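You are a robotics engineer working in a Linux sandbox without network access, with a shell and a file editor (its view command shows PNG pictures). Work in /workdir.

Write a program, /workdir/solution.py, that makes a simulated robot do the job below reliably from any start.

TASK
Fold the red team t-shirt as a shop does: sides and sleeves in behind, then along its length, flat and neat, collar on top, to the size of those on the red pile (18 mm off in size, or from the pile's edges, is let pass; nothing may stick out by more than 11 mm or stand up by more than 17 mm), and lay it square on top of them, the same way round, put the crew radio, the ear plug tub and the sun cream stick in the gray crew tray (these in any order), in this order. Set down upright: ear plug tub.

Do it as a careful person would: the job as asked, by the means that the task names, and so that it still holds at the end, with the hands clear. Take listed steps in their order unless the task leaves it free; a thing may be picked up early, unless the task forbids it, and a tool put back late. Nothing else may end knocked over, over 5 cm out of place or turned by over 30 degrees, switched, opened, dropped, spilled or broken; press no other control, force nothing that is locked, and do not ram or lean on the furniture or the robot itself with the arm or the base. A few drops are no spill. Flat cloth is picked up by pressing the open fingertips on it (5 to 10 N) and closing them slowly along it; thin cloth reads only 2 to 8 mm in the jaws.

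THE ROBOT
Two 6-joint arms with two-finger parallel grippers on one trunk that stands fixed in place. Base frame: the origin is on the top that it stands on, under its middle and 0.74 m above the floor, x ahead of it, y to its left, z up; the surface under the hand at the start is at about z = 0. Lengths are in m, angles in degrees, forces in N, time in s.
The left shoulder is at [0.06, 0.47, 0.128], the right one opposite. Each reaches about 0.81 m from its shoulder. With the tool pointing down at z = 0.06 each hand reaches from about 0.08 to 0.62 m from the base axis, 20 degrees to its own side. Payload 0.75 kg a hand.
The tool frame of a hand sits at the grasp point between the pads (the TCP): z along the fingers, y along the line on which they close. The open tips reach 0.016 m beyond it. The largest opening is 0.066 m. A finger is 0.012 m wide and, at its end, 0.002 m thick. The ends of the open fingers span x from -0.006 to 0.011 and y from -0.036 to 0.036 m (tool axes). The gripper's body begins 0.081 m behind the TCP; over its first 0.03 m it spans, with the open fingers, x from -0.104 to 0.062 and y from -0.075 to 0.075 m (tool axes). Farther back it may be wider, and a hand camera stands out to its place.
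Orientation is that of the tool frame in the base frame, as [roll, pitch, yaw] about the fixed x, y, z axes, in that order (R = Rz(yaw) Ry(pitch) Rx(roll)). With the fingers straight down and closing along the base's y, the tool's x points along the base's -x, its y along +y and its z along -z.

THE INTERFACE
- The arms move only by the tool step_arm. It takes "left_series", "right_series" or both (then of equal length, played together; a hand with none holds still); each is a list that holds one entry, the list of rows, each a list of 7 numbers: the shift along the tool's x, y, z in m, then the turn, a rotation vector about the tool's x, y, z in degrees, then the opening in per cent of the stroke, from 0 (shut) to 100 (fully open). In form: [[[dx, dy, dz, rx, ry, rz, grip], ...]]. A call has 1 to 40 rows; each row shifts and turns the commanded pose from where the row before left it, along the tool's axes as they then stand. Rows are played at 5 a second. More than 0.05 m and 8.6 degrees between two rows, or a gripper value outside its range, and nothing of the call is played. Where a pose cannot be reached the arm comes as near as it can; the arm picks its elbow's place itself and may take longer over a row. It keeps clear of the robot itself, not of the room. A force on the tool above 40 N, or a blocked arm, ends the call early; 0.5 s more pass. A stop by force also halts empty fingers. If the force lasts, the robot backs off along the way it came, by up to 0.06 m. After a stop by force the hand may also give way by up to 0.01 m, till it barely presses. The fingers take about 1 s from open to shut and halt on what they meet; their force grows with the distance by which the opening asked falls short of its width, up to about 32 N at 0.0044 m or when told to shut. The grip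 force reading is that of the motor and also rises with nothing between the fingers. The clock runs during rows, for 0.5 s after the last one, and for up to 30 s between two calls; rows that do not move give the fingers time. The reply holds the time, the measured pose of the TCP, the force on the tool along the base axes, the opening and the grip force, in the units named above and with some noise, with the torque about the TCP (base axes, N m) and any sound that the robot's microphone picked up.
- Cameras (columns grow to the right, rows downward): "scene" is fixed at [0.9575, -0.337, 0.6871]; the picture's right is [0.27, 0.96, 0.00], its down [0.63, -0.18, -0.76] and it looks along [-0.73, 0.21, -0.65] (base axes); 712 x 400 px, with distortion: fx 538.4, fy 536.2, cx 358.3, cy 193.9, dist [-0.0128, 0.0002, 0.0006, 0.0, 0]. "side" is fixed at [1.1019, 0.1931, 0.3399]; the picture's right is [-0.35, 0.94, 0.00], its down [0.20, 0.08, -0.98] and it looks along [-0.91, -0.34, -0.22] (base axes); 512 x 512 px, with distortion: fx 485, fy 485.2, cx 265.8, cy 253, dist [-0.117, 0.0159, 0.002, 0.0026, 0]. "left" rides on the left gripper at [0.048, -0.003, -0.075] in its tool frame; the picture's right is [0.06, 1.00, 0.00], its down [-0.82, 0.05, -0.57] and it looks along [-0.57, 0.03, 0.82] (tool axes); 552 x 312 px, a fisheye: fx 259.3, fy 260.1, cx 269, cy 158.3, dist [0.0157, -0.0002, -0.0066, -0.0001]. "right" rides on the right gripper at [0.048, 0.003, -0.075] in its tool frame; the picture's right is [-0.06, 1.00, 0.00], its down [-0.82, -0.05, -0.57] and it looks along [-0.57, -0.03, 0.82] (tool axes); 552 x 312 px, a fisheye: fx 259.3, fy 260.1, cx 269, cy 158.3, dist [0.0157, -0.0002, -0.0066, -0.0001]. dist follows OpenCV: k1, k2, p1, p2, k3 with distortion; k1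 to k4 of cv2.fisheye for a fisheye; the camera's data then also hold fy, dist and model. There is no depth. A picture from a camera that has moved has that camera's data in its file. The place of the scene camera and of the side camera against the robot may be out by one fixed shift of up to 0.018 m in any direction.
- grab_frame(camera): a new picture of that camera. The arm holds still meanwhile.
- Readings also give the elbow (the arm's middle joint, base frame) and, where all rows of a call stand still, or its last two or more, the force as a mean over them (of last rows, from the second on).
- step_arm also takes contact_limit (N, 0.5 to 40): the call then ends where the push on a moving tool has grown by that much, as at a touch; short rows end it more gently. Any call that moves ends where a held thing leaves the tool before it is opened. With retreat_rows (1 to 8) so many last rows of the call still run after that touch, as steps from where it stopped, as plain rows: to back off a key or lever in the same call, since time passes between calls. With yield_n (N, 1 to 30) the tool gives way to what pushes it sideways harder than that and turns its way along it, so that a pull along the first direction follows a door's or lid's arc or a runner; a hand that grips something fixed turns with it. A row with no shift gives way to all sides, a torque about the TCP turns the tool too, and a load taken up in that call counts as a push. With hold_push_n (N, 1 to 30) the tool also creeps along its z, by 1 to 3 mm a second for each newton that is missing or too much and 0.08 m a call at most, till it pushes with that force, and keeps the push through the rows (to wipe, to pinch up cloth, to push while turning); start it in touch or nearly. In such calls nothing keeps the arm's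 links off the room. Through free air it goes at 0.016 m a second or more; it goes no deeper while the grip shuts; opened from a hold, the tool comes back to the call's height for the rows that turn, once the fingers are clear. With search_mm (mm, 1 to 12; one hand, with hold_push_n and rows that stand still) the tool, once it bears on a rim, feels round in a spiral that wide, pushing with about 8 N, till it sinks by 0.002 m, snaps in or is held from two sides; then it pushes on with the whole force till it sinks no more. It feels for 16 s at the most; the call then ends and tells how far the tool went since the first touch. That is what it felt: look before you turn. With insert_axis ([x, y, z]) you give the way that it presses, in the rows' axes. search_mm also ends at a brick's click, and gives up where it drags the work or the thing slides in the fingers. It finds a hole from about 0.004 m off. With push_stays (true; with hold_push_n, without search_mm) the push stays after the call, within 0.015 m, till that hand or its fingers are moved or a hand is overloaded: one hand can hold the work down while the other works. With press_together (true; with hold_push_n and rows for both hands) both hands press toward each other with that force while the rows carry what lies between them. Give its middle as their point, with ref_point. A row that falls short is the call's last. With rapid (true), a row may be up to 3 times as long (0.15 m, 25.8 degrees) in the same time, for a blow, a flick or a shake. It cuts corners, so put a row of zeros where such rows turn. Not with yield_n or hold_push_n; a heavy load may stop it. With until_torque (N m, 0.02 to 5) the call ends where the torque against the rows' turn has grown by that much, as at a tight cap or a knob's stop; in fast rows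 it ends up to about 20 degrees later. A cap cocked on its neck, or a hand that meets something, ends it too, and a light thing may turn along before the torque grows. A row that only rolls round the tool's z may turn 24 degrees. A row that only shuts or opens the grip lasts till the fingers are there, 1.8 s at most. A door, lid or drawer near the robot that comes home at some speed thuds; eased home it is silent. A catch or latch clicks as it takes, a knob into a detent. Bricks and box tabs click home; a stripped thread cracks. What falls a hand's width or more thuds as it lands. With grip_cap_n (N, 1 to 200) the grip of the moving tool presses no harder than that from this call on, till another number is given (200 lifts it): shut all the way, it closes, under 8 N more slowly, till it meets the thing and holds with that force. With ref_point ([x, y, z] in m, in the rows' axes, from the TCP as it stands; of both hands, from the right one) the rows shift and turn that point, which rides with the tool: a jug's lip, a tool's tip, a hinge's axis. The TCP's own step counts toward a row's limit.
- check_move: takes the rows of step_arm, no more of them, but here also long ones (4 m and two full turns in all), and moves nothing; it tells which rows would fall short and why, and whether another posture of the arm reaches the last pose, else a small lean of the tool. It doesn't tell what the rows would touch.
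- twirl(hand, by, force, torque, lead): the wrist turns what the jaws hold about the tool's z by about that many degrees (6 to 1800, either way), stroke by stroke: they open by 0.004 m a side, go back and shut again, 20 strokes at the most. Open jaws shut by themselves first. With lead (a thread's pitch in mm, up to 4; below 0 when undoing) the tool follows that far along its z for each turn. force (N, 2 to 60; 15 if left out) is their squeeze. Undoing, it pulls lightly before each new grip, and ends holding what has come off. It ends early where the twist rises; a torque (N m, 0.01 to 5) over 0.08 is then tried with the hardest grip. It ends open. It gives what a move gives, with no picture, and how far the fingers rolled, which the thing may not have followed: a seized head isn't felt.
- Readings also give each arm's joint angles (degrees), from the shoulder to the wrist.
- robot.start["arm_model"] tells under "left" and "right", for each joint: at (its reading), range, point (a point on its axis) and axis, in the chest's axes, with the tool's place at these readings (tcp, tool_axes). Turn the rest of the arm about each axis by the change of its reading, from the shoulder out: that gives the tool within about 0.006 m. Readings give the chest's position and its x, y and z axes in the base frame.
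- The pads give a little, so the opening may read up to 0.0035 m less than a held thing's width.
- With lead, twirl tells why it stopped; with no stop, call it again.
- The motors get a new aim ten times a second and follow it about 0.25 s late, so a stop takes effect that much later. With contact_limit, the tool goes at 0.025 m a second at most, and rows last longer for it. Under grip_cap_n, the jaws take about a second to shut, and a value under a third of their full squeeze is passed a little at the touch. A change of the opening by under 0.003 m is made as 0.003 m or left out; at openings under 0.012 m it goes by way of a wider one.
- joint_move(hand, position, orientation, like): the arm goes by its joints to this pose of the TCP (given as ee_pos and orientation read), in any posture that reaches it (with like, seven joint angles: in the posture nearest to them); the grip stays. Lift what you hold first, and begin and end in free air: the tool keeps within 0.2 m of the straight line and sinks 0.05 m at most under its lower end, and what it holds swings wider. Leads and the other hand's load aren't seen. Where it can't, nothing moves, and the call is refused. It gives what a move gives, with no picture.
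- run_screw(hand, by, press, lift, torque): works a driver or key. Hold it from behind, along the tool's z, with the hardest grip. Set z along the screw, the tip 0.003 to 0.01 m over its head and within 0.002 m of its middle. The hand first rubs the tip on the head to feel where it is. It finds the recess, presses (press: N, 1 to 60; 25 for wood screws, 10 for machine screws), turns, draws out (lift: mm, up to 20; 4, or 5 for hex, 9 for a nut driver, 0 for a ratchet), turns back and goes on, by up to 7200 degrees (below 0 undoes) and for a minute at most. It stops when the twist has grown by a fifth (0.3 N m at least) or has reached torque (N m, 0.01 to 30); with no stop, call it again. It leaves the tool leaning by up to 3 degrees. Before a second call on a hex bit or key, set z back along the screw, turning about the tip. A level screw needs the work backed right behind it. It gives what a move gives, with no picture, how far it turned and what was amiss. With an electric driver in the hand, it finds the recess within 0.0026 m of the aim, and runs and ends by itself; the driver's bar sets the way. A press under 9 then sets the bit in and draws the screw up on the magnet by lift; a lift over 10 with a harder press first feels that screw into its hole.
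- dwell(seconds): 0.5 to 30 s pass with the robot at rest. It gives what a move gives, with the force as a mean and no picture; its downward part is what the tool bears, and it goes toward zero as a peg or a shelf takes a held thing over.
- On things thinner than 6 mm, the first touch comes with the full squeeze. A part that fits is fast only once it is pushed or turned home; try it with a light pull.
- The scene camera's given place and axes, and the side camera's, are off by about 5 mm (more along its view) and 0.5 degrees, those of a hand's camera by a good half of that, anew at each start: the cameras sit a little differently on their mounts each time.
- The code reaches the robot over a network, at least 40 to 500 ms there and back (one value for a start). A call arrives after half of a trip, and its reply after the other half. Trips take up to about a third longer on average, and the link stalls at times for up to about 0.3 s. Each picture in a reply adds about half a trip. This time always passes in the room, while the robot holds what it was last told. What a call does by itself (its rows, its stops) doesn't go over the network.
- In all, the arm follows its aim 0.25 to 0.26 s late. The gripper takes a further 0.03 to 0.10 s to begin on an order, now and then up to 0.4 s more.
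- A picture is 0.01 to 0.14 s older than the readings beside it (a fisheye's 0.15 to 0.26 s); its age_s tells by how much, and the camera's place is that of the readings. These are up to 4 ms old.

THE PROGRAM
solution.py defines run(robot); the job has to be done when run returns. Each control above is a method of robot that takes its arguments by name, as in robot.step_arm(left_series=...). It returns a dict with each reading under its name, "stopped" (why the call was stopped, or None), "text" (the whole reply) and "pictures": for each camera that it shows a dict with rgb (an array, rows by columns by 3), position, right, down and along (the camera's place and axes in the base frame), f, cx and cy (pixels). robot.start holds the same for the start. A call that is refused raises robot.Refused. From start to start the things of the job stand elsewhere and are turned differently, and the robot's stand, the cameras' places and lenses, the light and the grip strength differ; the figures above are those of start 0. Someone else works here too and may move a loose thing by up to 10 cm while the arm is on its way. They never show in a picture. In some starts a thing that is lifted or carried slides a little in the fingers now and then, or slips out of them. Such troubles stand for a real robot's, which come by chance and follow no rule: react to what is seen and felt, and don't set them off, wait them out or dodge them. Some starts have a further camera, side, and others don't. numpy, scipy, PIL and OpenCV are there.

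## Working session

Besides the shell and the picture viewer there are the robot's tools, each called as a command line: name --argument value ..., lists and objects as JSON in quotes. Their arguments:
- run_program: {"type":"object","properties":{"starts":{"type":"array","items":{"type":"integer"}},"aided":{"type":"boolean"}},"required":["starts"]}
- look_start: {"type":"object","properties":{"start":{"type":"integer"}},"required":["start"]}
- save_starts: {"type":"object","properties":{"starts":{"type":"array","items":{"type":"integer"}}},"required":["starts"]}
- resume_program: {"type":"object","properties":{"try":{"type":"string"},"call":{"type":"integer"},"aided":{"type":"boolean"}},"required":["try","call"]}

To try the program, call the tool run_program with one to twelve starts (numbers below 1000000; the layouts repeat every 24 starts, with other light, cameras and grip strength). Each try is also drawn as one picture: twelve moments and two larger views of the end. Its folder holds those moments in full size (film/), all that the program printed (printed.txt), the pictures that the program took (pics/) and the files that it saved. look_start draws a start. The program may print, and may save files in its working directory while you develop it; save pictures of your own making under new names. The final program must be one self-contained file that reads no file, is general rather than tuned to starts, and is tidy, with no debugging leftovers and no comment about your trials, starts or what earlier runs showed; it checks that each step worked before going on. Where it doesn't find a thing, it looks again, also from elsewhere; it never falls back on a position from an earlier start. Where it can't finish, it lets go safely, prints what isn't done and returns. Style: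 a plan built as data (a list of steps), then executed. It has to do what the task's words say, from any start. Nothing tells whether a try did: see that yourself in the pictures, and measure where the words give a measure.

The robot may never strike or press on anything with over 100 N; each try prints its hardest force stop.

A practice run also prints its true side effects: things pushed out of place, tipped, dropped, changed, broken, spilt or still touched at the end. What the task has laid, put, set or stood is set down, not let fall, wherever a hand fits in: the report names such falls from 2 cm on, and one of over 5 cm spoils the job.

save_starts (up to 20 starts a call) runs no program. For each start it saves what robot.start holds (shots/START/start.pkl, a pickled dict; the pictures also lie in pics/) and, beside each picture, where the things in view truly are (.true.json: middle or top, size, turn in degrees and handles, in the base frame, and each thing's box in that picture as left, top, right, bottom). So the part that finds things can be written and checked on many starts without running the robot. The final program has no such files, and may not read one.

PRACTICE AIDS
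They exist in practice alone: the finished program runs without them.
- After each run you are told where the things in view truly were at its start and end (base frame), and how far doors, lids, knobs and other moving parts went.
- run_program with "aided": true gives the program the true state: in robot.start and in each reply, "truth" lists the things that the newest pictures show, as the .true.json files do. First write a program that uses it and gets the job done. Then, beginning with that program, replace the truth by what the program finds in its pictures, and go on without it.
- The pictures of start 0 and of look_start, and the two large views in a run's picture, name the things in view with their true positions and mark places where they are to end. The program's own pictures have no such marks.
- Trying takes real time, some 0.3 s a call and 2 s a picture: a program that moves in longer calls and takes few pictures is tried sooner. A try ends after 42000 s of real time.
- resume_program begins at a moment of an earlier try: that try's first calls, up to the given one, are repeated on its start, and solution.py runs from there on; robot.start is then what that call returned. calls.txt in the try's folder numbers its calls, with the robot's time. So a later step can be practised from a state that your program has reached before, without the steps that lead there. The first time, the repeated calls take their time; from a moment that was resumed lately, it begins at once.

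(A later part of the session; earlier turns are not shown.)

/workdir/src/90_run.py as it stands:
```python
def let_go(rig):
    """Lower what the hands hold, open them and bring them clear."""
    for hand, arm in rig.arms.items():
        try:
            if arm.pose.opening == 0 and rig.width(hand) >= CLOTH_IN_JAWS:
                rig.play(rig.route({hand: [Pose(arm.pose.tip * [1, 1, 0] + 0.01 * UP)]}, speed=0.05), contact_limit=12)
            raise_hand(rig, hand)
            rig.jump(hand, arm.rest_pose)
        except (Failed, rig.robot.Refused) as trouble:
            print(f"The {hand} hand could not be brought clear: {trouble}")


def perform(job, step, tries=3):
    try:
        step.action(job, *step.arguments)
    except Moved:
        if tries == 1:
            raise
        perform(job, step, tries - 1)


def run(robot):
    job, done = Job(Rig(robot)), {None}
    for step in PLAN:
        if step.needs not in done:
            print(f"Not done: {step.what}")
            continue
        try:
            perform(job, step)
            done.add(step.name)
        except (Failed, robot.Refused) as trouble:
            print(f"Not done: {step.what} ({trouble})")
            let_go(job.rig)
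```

View /workdir/view/a.png

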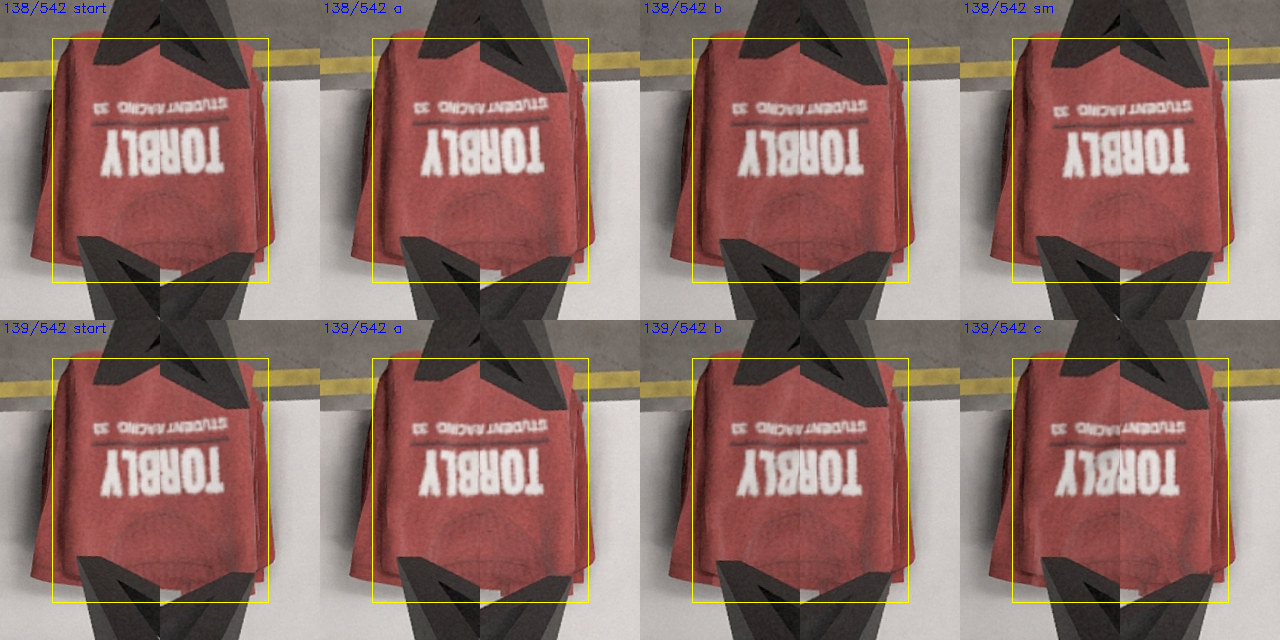

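```bash
cd /workdir && ls src && wc -l src/*.py && grep -n "FOLDED_LENGTH" src/*.py
```

```text
00_head.py
10_geometry.py
20_arm.py
30_vision.py
40_calibrate.py
50_fold.py
60_pile.py
70_tray.py
80_plan.py
90_run.py
   27 src/00_head.py
   81 src/10_geometry.py
  209 src/20_arm.py
  206 src/30_vision.py
  162 src/40_calibrate.py
  160 src/50_fold.py
  255 src/60_pile.py
  339 src/70_tray.py
   34 src/80_plan.py
   33 src/90_run.py
 1506 total
src/50_fold.py:3:FOLDED_LENGTH = 0.254
src/50_fold.py:147:    return {hand: Pose(frame.at(along, arm.side * (shirt.edge(arm.side, FOLDED_LENGTH) - 0.02 + spread), z),
src/50_fold.py:154:    pinch(job, across(rig, shirt, frame, FOLDED_LENGTH, CLOTH_Z), 0.05)
src/50_fold.py:155:    carry(rig, [across(rig, shirt, frame, FOLDED_LENGTH + along, z, 0.002) for along, z in GATHERING_STROKE], speed=0.17)
src/50_fold.py:157:    edges = {side: shirt.edge(side, np.linspace(SHOULDER_U, FOLDED_LENGTH, 3)) + 0.002 for side in shirt.edges}
src/50_fold.py:158:    find_shirt(job, Shirt(frame.shifted(0.01), FOLDED_LENGTH - 0.01, edges))
```

```bash
cd /workdir && cat src/00_head.py src/10_geometry.py src/20_arm.py src/50_fold.py src/60_pile.py src/80_plan.py src/90_run.py | head -c 29000
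```

```text
"""Fold the team t-shirt, lay it on the pile and put the crew's things in the tray."""
import re
from collections import namedtuple
from dataclasses import astuple, dataclass, field, replace
from itertools import takewhile

import cv2
import numpy as np
from scipy import ndimage, optimize
from scipy.spatial.transform import Rotation

HANDS = ("left", "right")
UP = np.array([0.0, 0.0, 1.0])


class Failed(Exception):
    """A step did not work."""


class Blocked(Failed):
    """The robot ended a move early."""


class Moved(Failed):
    """A thing has been moved since it was last seen, so the step has to begin again."""


# ---------------------------------------------------------------- geometry

def turn(vector):
    """Rotation matrix of a rotation vector in degrees."""
    return cv2.Rodrigues(np.radians(np.asarray(vector, float)))[0]


def turn_of(matrix):
    """Rotation vector in degrees of a rotation matrix."""
    return Rotation.from_matrix(matrix).as_rotvec(degrees=True)


def heading(yaw):
    """Level unit vector that points yaw degrees to the left of straight ahead."""
    return np.array([np.cos(np.radians(yaw)), np.sin(np.radians(yaw)), 0.0])


def unit(vector):
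    return vector / (np.linalg.norm(vector, axis=-1, keepdims=True) + 1e-12)


def tool_axes(yaw=0.0, lean=0.0, roll=0.0):
    """Fingers down and the camera facing yaw; the tips lean ahead of it and roll to its left."""
    return turn(UP * yaw) @ turn([roll, 0, 0]) @ turn([0, -lean, 0]) @ np.diag([-1.0, 1.0, -1.0])


@dataclass
class Frame:
    """A place and a direction on the table: u runs along yaw, v to its left."""
    x: float
    y: float
    yaw: float

    def at(self, u, v, z=0.0):
        return np.array([self.x, self.y, z]) + u * heading(self.yaw) + v * heading(self.yaw + 90)

    def shifted(self, u, v=0.0):
        return Frame(*self.at(u, v)[:2], self.yaw)

    def to_table(self, points):
        return np.asarray(points) @ turn(UP * self.yaw)[:2, :2].T + [self.x, self.y]

    def to_own(self, points):
        return (np.asarray(points)[..., :2] - [self.x, self.y]) @ turn(UP * self.yaw)[:2, :2]


def off_by(frame, goal, along, aside, turned):
    """The squares of how far a frame is from a goal, each in units of what may pass."""
    return ((np.r_[goal.to_own(frame.at(0, 0)), frame.yaw - goal.yaw] / [along, aside, turned]) ** 2).sum()


def side_distances(points, polygon):
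    """The distance from each point to each side of a polygon."""
    sides = np.roll(polygon, -1, 0) - polygon
    offsets = points[:, None] - polygon[None]
    along = np.clip((offsets * sides).sum(-1) / ((sides ** 2).sum(-1) + 1e-12), 0, 1)
    return np.linalg.norm(offsets - along[..., None] * sides, axis=-1)


def points_along(polygon, count=100):
    """Evenly spaced points round a polygon."""
    closed = np.vstack([polygon, polygon[:1]])
    way = np.r_[0, np.cumsum(np.linalg.norm(np.diff(closed, axis=0), axis=1))]
    return np.stack([np.interp(np.arange(count) * way[-1] / count, way, column) for column in closed.T], 1)


def robust_fit(residuals_for, start, spread, scales):
    """Gauss-Newton fit with a Cauchy loss, held to start by a prior of the given spread.

    residuals_for(x) pairs up the data at x and returns the residual function for these pairs.
    """
    x, spread = np.array(start, float), np.asarray(spread, float)
    for scale in scales:
        residuals = residuals_for(x)
        r = residuals(x)
        jacobian = np.stack([(residuals(x + step) - r) * 1e3 for step in np.diag(spread * 1e-3)], 1)
        weighted = jacobian.T / (1 + (r / scale) ** 2) / max(scale, 1.0) ** 2
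        x -= spread * np.linalg.solve(weighted @ jacobian + np.eye(len(x)), weighted @ r + (x - start) / spread)
    return x, residuals_for(x)(x)


# ---------------------------------------------------------------- arms

UPPER_ARM, ELBOW_OFFSET, FOREARM, HAND = 0.306, 11.31, 0.300, 0.200
TIP = 0.016                     # fingertips beyond the TCP
STROKE = 0.066
WRIST_REACH = 0.594             # from the shoulder, short of a stretched arm
WRIST_BEND = 124.5              # short of that joint's end
BASE_CLEARANCE = 0.18           # of the gripper's body from the shoulder's axis
ROW_TIME, ROW_SHIFT, ROW_TURN, ROWS_PER_CALL = 0.2, 0.049, 8.4, 40
TRAVEL = 0.22                   # speed through free air

# Where a hand is to be: the point between the fingertips, the tool's axes, the opening.
Pose = namedtuple("Pose", "tip axes opening", defaults=(None, None, None))
Stop = namedtuple("Stop", "reason rows_left")


class Arm:
    """One arm: its kinematics, the errors of its readings, and the sag and friction of its joints."""

    # Joint offsets (degrees), shift of the base, shift and turn of the camera on its mount.
    ERROR_SPREAD = np.array([0.7, 0.4, 0.5, 2, 2, 4, 0.005, 0.002, 0.002, 0.002, 0.002, 0.002, 0.3, 0.3, 0.3])

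    def __init__(self, name):
        self.name = name
        self.side = 1 if name == "left" else -1
        self.shoulder = np.array([0.06, 0.47 * self.side, 0.128])
        self.rest_pose = Pose(np.array([0.24, 0.36 * self.side, 0.24]), tool_axes(), STROKE)
        self.errors = np.zeros(len(self.ERROR_SPREAD))
        self.aim = None             # the TCP pose that the robot was last told
        self.aim_guessed = True
        self.pose = None            # the true pose that this aim is meant to give
        self.trend = np.zeros(6)    # the way in which each joint last moved, -1 to 1

    def forward(self, q):
        """TCP and tool axes for joint angles in degrees."""
        waist = turn(UP * q[0])
        forearm = waist @ turn([0, q[1] + q[2], 0])
        axes = forearm @ turn(UP * q[3]) @ turn([0, q[4], 0]) @ turn(UP * q[5])
        upper = waist @ turn([0, q[1] + ELBOW_OFFSET, 0])
        return self.shoulder + UPPER_ARM * upper[:, 2] + FOREARM * forearm[:, 2] + HAND * axes[:, 2], axes

    def inverse(self, tcp, axes):
        wrist = tcp - HAND * axes[:, 2] - self.shoulder
        bend = np.arccos(np.clip((wrist @ wrist - UPPER_ARM ** 2 - FOREARM ** 2) / (2 * UPPER_ARM * FOREARM), -1, 1))
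        upper = (np.arctan2(np.hypot(*wrist[:2]), wrist[2])
                 - np.arctan2(FOREARM * np.sin(bend), UPPER_ARM + FOREARM * np.cos(bend)))
        waist, upper, bend = np.degrees([np.arctan2(wrist[1], wrist[0]), upper, bend])
        m = (turn(UP * waist) @ turn([0, upper + bend, 0])).T @ axes
        wrist_angles = np.arctan2(m[1, 2], m[0, 2]), np.arccos(np.clip(m[2, 2], -1, 1)), np.arctan2(m[2, 1], -m[2, 0])
        return np.array([waist, upper - ELBOW_OFFSET, bend + ELBOW_OFFSET, *np.degrees(wrist_angles)])

    def read(self, reply):
        """TCP and tool axes as the motors tell them."""
        return (np.array(reply[self.name + "_ee_pos"]),
                Rotation.from_euler("xyz", reply[self.name + "_orientation"], degrees=True).as_matrix())

    def true_tcp(self, q, errors=None):
        errors = self.errors if errors is None else errors
        tcp, axes = self.forward(q + errors[:6])
        return tcp + errors[6:9], axes

    def true_pose(self, reply):
        tcp, axes = self.true_tcp(self.inverse(*self.read(reply)))
        return Pose(tcp + TIP * axes[:, 2], axes, reply[self.name + "_width"])

    def joints_for(self, pose):
        return self.inverse(pose.tip - TIP * pose.axes[:, 2] - self.errors[6:9], pose.axes) - self.errors[:6]

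    def stretch(self, tip, axes):
        return np.linalg.norm(tip - (TIP + HAND) * axes[:, 2] - self.errors[6:9] - self.shoulder)

    def joints_allow(self, pose):
        return self.stretch(pose.tip, pose.axes) <= WRIST_REACH and self.joints_for(pose)[4] <= WRIST_BEND

    def reaches(self, pose):
        """Whether the joints allow a pose near the table, with the gripper clear of the arm's base."""
        body = pose.tip - 0.1 * pose.axes[:, 2] - self.shoulder
        return self.joints_allow(pose) and np.hypot(*body[:2]) > BASE_CLEARANCE

    def within_reach(self, pose):
        """The pose, tilted about the fingertips just as far as it takes to reach it."""
        outward = unit(pose.tip - self.shoulder)
        for _ in range(360):
            if self.joints_allow(pose):
                return pose
            pose = pose._replace(axes=turn(0.25 * unit(np.cross(pose.axes[:, 2], outward))) @ pose.axes)
        raise Failed(f"the {self.name} hand cannot reach {np.round(pose.tip, 2)}")

    def lean_to_reach(self, tip, yaw):
        """The least lean with which the fingertips get to tip, or else come nearest."""
        return min(range(46), key=lambda lean: max(self.stretch(tip, tool_axes(yaw, lean)), WRIST_REACH - 0.008))

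    def aim_for(self, q):
        """The TCP pose to command so that the joints come to rest at q despite sag and friction."""
        upper, forearm = np.sin(np.radians([q[1] + ELBOW_OFFSET, q[1] + q[2]]))
        direction = self.forward(q)[1][:, 2]
        ahead, aside = direction @ heading(q[0]), direction @ heading(q[0] + 90)
        sag = np.array([0, 0.16 + 0.8 * upper + 0.63 * forearm + 0.18 * ahead, 0.28 * forearm + 0.2 * ahead,
                        -0.45 * aside * forearm, 0, 0])
        friction = np.array([0.07, 0.12 + 0.5 * abs(sag[1]), 0.28 + 0.3 * abs(sag[2]), 0.13, 0.18, 0.14])
        return self.forward(q - sag + friction * self.trend)

    def row_to(self, pose, rapid):
        """The step_arm row that leads to pose; the arm's state is carried on to it."""
        q = self.joints_for(pose)
        self.trend = np.clip(self.trend + (q - self.joints_for(self.pose)) / 0.1, -1, 1)
        tcp, axes = self.aim_for(q)
        shift, rotation = self.aim[1].T @ (tcp - self.aim[0]), turn_of(self.aim[1].T @ axes)
        for part, limit in ((shift, ROW_SHIFT), (rotation, ROW_TURN)):
            part *= min(1.0, limit * (3 if rapid else 1) / (np.linalg.norm(part) + 1e-12))
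        self.aim, self.pose = (self.aim[0] + self.aim[1] @ shift, self.aim[1] @ turn(rotation)), pose
        return [float(value) for value in (*shift, *rotation, np.clip(100 * pose.opening / STROKE, 0, 100))]


def between(a, b, share):
    return Pose(a.tip + share * (b.tip - a.tip), a.axes @ turn(share * turn_of(a.axes.T @ b.axes)), b.opening)


class Rig:
    """The robot, moved by true fingertip poses in the base frame."""

    def __init__(self, robot):
        self.robot = robot
        self.reply = robot.start
        self.arms = {name: Arm(name) for name in HANDS}
        self.scene_errors = np.zeros(6)
        for arm in self.arms.values():
            self.resume_from_reading(arm)

    def resume_from_reading(self, arm):
        opening = arm.pose.opening if arm.pose else self.width(arm.name)
        arm.trend, arm.pose = np.zeros(6), arm.true_pose(self.reply)._replace(opening=opening)
        arm.aim, arm.aim_guessed = arm.aim_for(arm.inverse(*arm.read(self.reply))), True

    def where(self, hand):
        return self.arms[hand].true_pose(self.reply)

    def width(self, hand):
        return self.reply[hand + "_width"]

    def jump(self, hand, pose):
        """Go through free air by the joints, which also makes the commanded pose known exactly."""
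        arm = self.arms[hand]
        joints = arm.joints_for(pose)
        tcp, axes = arm.forward(joints)
        angles = Rotation.from_matrix(axes).as_euler("xyz", degrees=True)
        try:
            self.reply = self.robot.joint_move(hand=hand, position=tcp.tolist(), orientation=angles.tolist(),
                                               like=np.insert(joints, 2, 0).tolist())
        except self.robot.Refused:
            return self.move({hand: [pose._replace(opening=None)]}, speed=TRAVEL)
        arm.aim, arm.aim_guessed, arm.trend = (tcp, axes), False, np.zeros(6)
        arm.pose = pose._replace(opening=arm.pose.opening)
        if self.reply["stopped"]:
            self.resume_from_reading(arm)
            raise Failed(f"the {hand} arm was stopped: {self.reply['stopped']}")

    def route(self, ways, speed=0.15, turn_speed=35.0, rest=0, start=None):
        """One pose a row for each hand, straight from way point to way point, the hands in step.

        What a way point leaves out stays as it was.
        """
        rows = {hand: [start[hand][-1] if start else self.arms[hand].pose] for hand in ways}
        for points in zip(*ways.values()):
            legs = {hand: (rows[hand][-1], Pose(*(old if new is None else new
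                                                  for old, new in zip(rows[hand][-1], point))))
                    for hand, point in zip(ways, points)}
            seconds = max(max(np.linalg.norm(b.tip - a.tip) / speed,
                              np.linalg.norm(turn_of(a.axes.T @ b.axes)) / turn_speed) for a, b in legs.values())
            count = max(1, int(np.ceil(seconds / ROW_TIME - 0.01)))
            for hand, (a, b) in legs.items():
                rows[hand] += [between(a, b, (i + 1) / count) for i in range(count)]
        return {hand: (start[hand] if start else []) + poses[1:] + poses[-1:] * rest for hand, poses in rows.items()}

    def play(self, rows, **options):
        """Play one pose a row. Returns the Stop if the robot ends early."""
        rows = {hand: [self.arms[hand].within_reach(pose) for pose in poses] for hand, poses in rows.items()}
        for first in range(0, len(next(iter(rows.values()))), ROWS_PER_CALL):
            series = {hand + "_series": [[self.arms[hand].row_to(pose, options.get("rapid"))
                                          for pose in poses[first:first + ROWS_PER_CALL]]] for hand, poses in rows.items()}
            self.reply = self.robot.step_arm(**series, **options)
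            reason = self.reply["stopped"] or ("out of reach" if "out of reach" in self.reply["text"] else None)
            if reason:
                for hand in rows:
                    self.resume_from_reading(self.arms[hand])
                row = re.search(r"row (\d+)", reason)
                played = first + max(1, int(row[1]) - 1 if row else 0)
                return Stop(reason, {hand: poses[played:] for hand, poses in rows.items()})
        return None

    def run(self, rows, **options):
        stop = self.play(rows, **options)
        if stop:
            raise Blocked(f"the move ended early: {stop.reason}")

    def move(self, ways, **pace):
        self.run(self.route(ways, **pace))

    def park(self, hands=HANDS):
        self.move({hand: [self.arms[hand].rest_pose] for hand in hands}, speed=TRAVEL)
        for hand in hands:
            if self.arms[hand].aim_guessed:
                self.jump(hand, self.arms[hand].rest_pose)

    def look(self, camera):
        picture = self.robot.grab_frame(camera=camera)["pictures"][camera]
        return View(self, camera, picture)


# ---------------------------------------------------------------- folding

FOLDED_LENGTH = 0.254
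# For each side, from the shirt's axis, at the shoulder and at the hem. The outer flap's fold opens a little when lifted.
FOLD_LINE = {-1: np.array([0.094, 0.0945]), 1: np.array([0.086, 0.0945])}
FOLDED_EDGE = np.array([0.096, 0.0955, 0.0975])     # where a folded side ends: at the shoulder, half way, at the hem
COLLAR_X = 0.07                 # as near as the hands can work beside the trunk
AXIS_Y = {-1: -0.016, 1: -0.005}                    # after each side fold, so that both hands reach the next grips
LAYING_DRAG = np.array([0.025, 0.045])              # keeps the body taut, off the flap, while that is laid
CREEP = 0.016                   # how far a fold ends beyond the fingertips that laid it
UNROLLING = 0.33                # the share of a drag by which the other side's fold rolls open
CLOTH_IN_JAWS = 0.002
FULL_SQUEEZE, EASY_SQUEEZE = 200, 10


def in_turn(points):
    """Way points that name both hands' poses, as one way for each hand."""
    return {hand: [point[hand] for point in points] for hand in points[0]}


def closing(pose):
    """Rows that shut the fingers slowly. The hand stirs a little, so that no row waits for the fingers."""
    rows = [pose._replace(opening=opening) for opening in np.arange(pose.opening - 0.007, 0.0125, -0.007)]
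    return rows + [rows[-1]._replace(opening=0, tip=rows[-1].tip + 0.0002 * (-1) ** i * UP) for i in range(4)]


def work_cloth(rig, rows, **options):
    """Play rows, and tell whether these hands then have cloth.

    One layer that escapes the jaws stops the robot; it goes on as long as they hold more.
    """
    while True:
        stop = rig.play(rows, **options)
        held = all(rig.width(hand) >= CLOTH_IN_JAWS for hand in rows)
        if stop and "left the tool" not in stop.reason:
            raise Blocked(f"the move ended early: {stop.reason}")
        if not stop or not held:
            return held
        rows = stop.rows_left


def carry(rig, way, rapid=False, **pace):
    """Move pinched cloth with an easy grip. Under a hard one it can work into a pad and cling to it."""
    if not work_cloth(rig, rig.route(in_turn(way), **pace), grip_cap_n=EASY_SQUEEZE, rapid=rapid):
        raise Failed("the shirt has slipped out of the fingers")


def check_unmoved(job, views):
    """Look for the shirt anew if these views have it elsewhere than it was."""
    before = job.shirt
    frame, _ = match_outline(views + [job.rig.look("scene")], RED, before.own_outline(), [before.frame.yaw],
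                             [placed(PILE_OUTLINE, job.pile)])
    if np.abs(before.frame.to_own(frame.at(0, 0))).max() > 0.018:
        if np.abs(find_shirt(job, replace(before, frame=frame)).outline() - before.outline()).max() > 0.018:
            raise Moved("the shirt keeps being moved")
        job.shirt = before


def pinch(job, grips, opening):
    """Press the open fingertips on the cloth and close them slowly along it, harder if that brings up nothing."""
    rig = job.rig
    check_unmoved(job, look_from(rig, {hand: Pose(grip.tip + 0.10 * UP, grip.axes, STROKE) for hand, grip in grips.items()}))
    depth = 0.006
    for _ in range(4):
        rig.move({hand: [Pose(grip.tip + 0.022 * UP, grip.axes, opening)] for hand, grip in grips.items()}, speed=0.2, rest=1)
        rows = rig.route({hand: [Pose(grip.tip - depth * UP, grip.axes)] for hand, grip in grips.items()}, speed=0.05, rest=1)
        rows = {hand: poses + closing(poses[-1]) for hand, poses in rows.items()}
        rows = rig.route({hand: [Pose(grip.tip + 0.008 * UP)] for hand, grip in grips.items()}, speed=0.05, rest=1, start=rows)
        try:
            if work_cloth(rig, rows, grip_cap_n=FULL_SQUEEZE):
                return
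        except Blocked:
            continue
        depth = min(depth + 0.0045, 0.015)
        grips = {hand: grip for hand, grip in grips.items() if rig.width(hand) < CLOTH_IN_JAWS}
    raise Failed("the cloth does not come up between the fingers")


def leave_fold(rig, outward):
    """Let go of a fold that has been laid down, away from the cloth."""
    rig.move({hand: [Pose(arm.pose.tip + away * outward + rise * UP, None, opening)
                     for away, rise, opening in ((0.004, 0, 0.019), (0.012, 0, 0.026), (0.022, 0.006, None),
                                                 (0.03, 0.03, None), (0.025, 0.12, None))]
              for hand, arm in rig.arms.items()}, speed=0.12)
    rig.park()


def draw_near(job):
    """Slide the open shirt toward the robot under the fingertips, to leave room for the pile beyond it."""
    rig = job.rig
    for _ in range(3):
        frame = job.shirt.frame
        goal = Frame(min(frame.x, COLLAR_X), np.clip(frame.y, 0, 0.1), np.clip(frame.yaw, -2, 2))
        if np.all(np.abs(np.subtract(astuple(frame), astuple(goal))) < [0.015, 0.012, 3]):
            return
        way = [{hand: Pose(place.at(0.12, 0.12 * arm.side, z), tool_axes(place.yaw), STROKE) for hand, arm in rig.arms.items()}
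               for place, z in ((frame, 0.1), (frame, 0.02), (frame, -0.003), (goal, -0.003), (goal, 0.02), (goal, 0.1))]
        rig.move(in_turn(way[:2]), speed=TRAVEL)
        rig.move(in_turn(way[2:5]), speed=0.06)
        rig.move(in_turn(way[5:]), speed=TRAVEL)
        find_shirt(job, Shirt(goal))
    raise Failed("the shirt does not slide")


def fold_side(job, side):
    """Lift the fold line at shoulder and hem till side and sleeve hang, then lay the line outward over them."""
    if not job.shirt.edges:
        draw_near(job)
    rig, shirt, frame = job.rig, job.shirt, job.shirt.frame
    shoulder_u, hem_u = 0.055, SHIRT_LENGTH - 0.039
    drag = max(side * (AXIS_Y[side] - frame.y) - CREEP, *LAYING_DRAG)
    line = FOLD_LINE[side]
    if shirt.edges:
        line = line + np.clip((FOLDED_EDGE - shirt.edges[-side])[::2], -0.008, 0.008) - UNROLLING * (drag - 0.04)
    flap = [SLEEVE_HALF_WIDTH, BODY_HALF_WIDTH] - line
    height, travel = flap + [0.012, 0.035], flap + [0.022, 0.06]
    hands = HANDS[::-side]      # at the shoulder, at the hem
    spots = [frame.at(u, side * v, CLOTH_Z) for u, v in zip((shoulder_u, hem_u), line)]
    leans = [rig.arms[hand].lean_to_reach(spot, frame.yaw) for hand, spot in zip(hands, spots)]

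    def taut(inward, z, slack, roll):
        """Both hands, with the fold line stretched between them."""
        v = side * (line - inward)
        run = np.sqrt((hem_u - shoulder_u + 0.003 - 0.6 * slack) ** 2 - (v[1] - v[0]) ** 2 - (z[1] - z[0]) ** 2)
        tilt, yaw = np.degrees(np.arctan2([z[0] - z[1], v[1] - v[0]], run)) + [0, frame.yaw]
        return {hands[0]: Pose(frame.at(hem_u + slack - run, v[0], z[0]), tool_axes(yaw, leans[0] - tilt)),
                hands[1]: Pose(frame.at(hem_u + slack, v[1], z[1]), tool_axes(yaw, leans[1] - tilt / 2, -side * roll))}

    pinch(job, {hand: Pose(spot, tool_axes(frame.yaw, lean)) for hand, spot, lean in zip(hands, spots, leans)}, 0.04)
    up = [taut((travel - LAYING_DRAG) * share ** 1.6, 0.011 + (height - 0.011) * share, 0.005 * share, 30 * share)
          for share in (0.2, 0.45, 0.72, 1)]
    down = [taut(travel * (1 - out) - LAYING_DRAG, height + (0.013 - height) * sunk, 0.005 * (1 - out), 30 * min(1, 2.4 - 2 * out))
            for out, sunk in ((0.12, 0.14), (0.4, 0.62), (0.6, 0.76), (0.8, 0.88), (1, 1))]
    carry(rig, up, speed=0.17, rest=1)
    carry(rig, down + [taut(-drag, np.full(2, 0.013), 0, 12)], speed=0.15)
    leave_fold(rig, heading(frame.yaw + side * 90))
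    find_shirt(job, replace(shirt, frame=frame.shifted(0, side * (drag + CREEP)), edges={**shirt.edges, side: FOLDED_EDGE}))


# The stroke that gathers the lower half under the upper one: the fold's way along the shirt, and its height.
GATHERING_STROKE = [(-0.025, 0.04), (-0.07, 0.09), (-0.135, 0.118), (-0.235, 0.125), (-0.14, 0.118), (-0.065, 0.08),
                    (-0.028, 0.035), (-0.017, 0.02)]


def across(rig, shirt, frame, along, z, spread=0.0):
    """Both hands on a line across the shirt, each near its side and closing along the shirt."""
    return {hand: Pose(frame.at(along, arm.side * (shirt.edge(arm.side, FOLDED_LENGTH) - 0.02 + spread), z),
                       tool_axes(frame.yaw - 90 * arm.side, 33)) for hand, arm in rig.arms.items()}


def fold_length(job):
    """Lift the shirt across its middle, draw the lower half in behind the upper one and lay the fold down again."""
    rig, shirt, frame = job.rig, job.shirt, job.shirt.frame
    pinch(job, across(rig, shirt, frame, FOLDED_LENGTH, CLOTH_Z), 0.05)
    carry(rig, [across(rig, shirt, frame, FOLDED_LENGTH + along, z, 0.002) for along, z in GATHERING_STROKE], speed=0.17)
    leave_fold(rig, heading(frame.yaw))
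    edges = {side: shirt.edge(side, np.linspace(SHOULDER_U, FOLDED_LENGTH, 3)) + 0.002 for side in shirt.edges}
    find_shirt(job, Shirt(frame.shifted(0.01), FOLDED_LENGTH - 0.01, edges))


# ---------------------------------------------------------------- the pile
# The pile stands where only the left hand reaches. It is pushed to where both do, and back afterwards.

PILE_OUTLINE = prism([(-0.111, 0.092), (-0.088, 0.102), (0.02, 0.102), (0.110, 0.091), (0.116, 0.018), (0.106, -0.098),
                      (-0.04, -0.107), (-0.090, -0.106), (-0.100, -0.091), (-0.119, -0.091)], 0.008, 0.031)
PILE_HEIGHT = 0.041
PILE_OFFSET = 0.005             # of its outline's origin beyond the middle of its top
PILE_GAP = 0.031                # left between the shirt's fold and the pile
# A face to push on: the way in which that moves the pile, how far from its middle the fingertips then are,
# how far before it they come down, and how far they clear the table. Higher up they climb the pile's sloping sides.
Face = namedtuple("Face", "way depth gap clearance")
LEFT_FACE, RIGHT_FACE = Face(-93, 0.104, 0.02, 0.002), Face(95, 0.101, 0.02, 0.002)
NEAR_FACE, FAR_FACE = Face(0, 0.122, 0.02, 0.0035), Face(178, 0.127, 0.03, 0.002)
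# A push: its length, the way's bend (1/m) at its start and end, and by how many degrees the way slants to the face.
Push = namedtuple("Push", "length first last slant")
PUSH_STATIONS = 10
FETCHING_PUSH, RETURNING_PUSH = 0.12, 0.19      # the longest between two looks
TURNING_ARM = 0.011             # a push this far beside the middle bends the pile's way by 1/m
TIP_CORNERS = np.array([-0.002, 0.0085])        # along the tool's x
PILE_LOOKS = [(0.26, 0.45, 0.28, 0), (0.28, 0.28, 0.28, -10), (0.32, 0.58, 0.26, 10)]


def look_over(rig, frame, hand="left"):
    """A picture with all of the pile in it."""
    way = frame.at(0, 0) - rig.arms[hand].shoulder
    yaw, far = np.degrees(np.arctan2(way[1], way[0])), np.clip(np.hypot(*way[:2]) - 0.36, 0, 0.25)
    tip = frame.at(0, 0, 0.28 - 0.12 * far) - (0.08 + 0.36 * far) * heading(yaw)
    return look_from(rig, {hand: Pose(tip, tool_axes(yaw, 92 * far - 15), STROKE)})


def on_pile(shirt, pile):
    """The shirt as it would lie square on the pile."""
    return replace(shirt, frame=pile.shifted(-PILE_OFFSET - shirt.length / 2), level=PILE_HEIGHT)


def fit_pile(job, views, guess):
    """Fit the pile's frame, by the shirt's outline once that lies on top."""
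    if not job.shirt.level:
        return fit_place(views, RED, PILE_OUTLINE, guess)
    fit = fit_shirt(views, on_pile(job.shirt, guess))
    return fit._replace(values=fit.values.frame.shifted(PILE_OFFSET + fit.values.length / 2))


def find_pile(job):
    """Look down on the pile where it is thought to be, or else search for it."""
    rig = job.rig
    taken = [] if job.shirt.level else [job.shirt.outline()]
    for look in [None] * bool(job.pile) + PILE_LOOKS:
        guess = job.pile
        if look:
            views = look_from(rig, {"left": Pose(np.array(look[:3]), tool_axes(look[3], -10), STROKE)})
            guess, score = match_outline(views, RED, PILE_OUTLINE, range(-45, 46, 5), taken)
            if score < 0.45:
                continue
        fit = fit_pile(job, look_over(rig, guess), guess)
        if fit.seen > 0.45:
            job.pile = fit.values
            return job.pile
    raise Failed("the pile is not to be seen")


def note_pile(job):
    job.pile_home = find_pile(job)
    job.rig.park(["left"])


def pushed_along(pile, face, push):
    """The frames through which a push on one face moves the pile."""
    share = np.linspace(0, 1, PUSH_STATIONS + 1)
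    yaws = pile.yaw + np.degrees(push.length * (push.first * share + (push.last - push.first) * share ** 2 / 2))
    way = np.radians((yaws[1:] + yaws[:-1]) / 2 + face.way + push.slant)
    x, y = np.cumsum(np.c_[[pile.x, pile.y], np.stack([np.cos(way), np.sin(way)]) * push.length / PUSH_STATIONS], 1)
    return [Frame(*values) for values in zip(x, y, yaws)]


def plan_push(pile, face, cost):
    """The push whose frames have the least cost, the shorter and straighter the better."""
    def effort(values):
        push = Push(*values)
        return cost(pushed_along(pile, face, push)) + push.length * (1 + (push.first ** 2 + push.last ** 2) / 4 + push.slant ** 2 / 25)

    starts = [(length, first, last, 1) for length in np.arange(0.02, 0.55, 0.04) for first in (-3, -1, 1, 3) for last in (-3, -1, 1, 3)]
    bounds = [(0, 0.55), (-4, 4), (-4, 4), (-7, 7)]
    return Push(*optimize.minimize(effort, min(starts, key=effort), bounds=bounds, method="L-BFGS-B").x)


def at_face(job, hand, face, pile, aside, gap=0.0):
    """The pose with both open fingertips at the foot of a face, or None if that is out of reach."""
    arm, yaw = job.rig.arms[hand], pile.yaw + face.way
    foot = pile.at(0, 0, face.clearance + job.push_lift) - (face.depth + gap) * heading(yaw) - aside * heading(yaw + 90)
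    best_lean = 18 if face is LEFT_FACE and not job.shirt.level else 28
    for lean in sorted(range(8, 51, 2), key=lambda lean: abs(lean - best_lean)):
        axes = tool_axes(yaw - 180, -lean) if face is FAR_FACE else tool_axes(yaw, lean)
        pose = Pose(foot - min(TIP_CORNERS * axes[2, 0]) * UP, axes, STROKE)
        if arm.reaches(pose):
            return pose
    return None


def pushing_way(job, face, push):
    """The hand that gets farther with a push and its poses, from just before the face on. None if neither reaches."""
    frames = pushed_along(j
```

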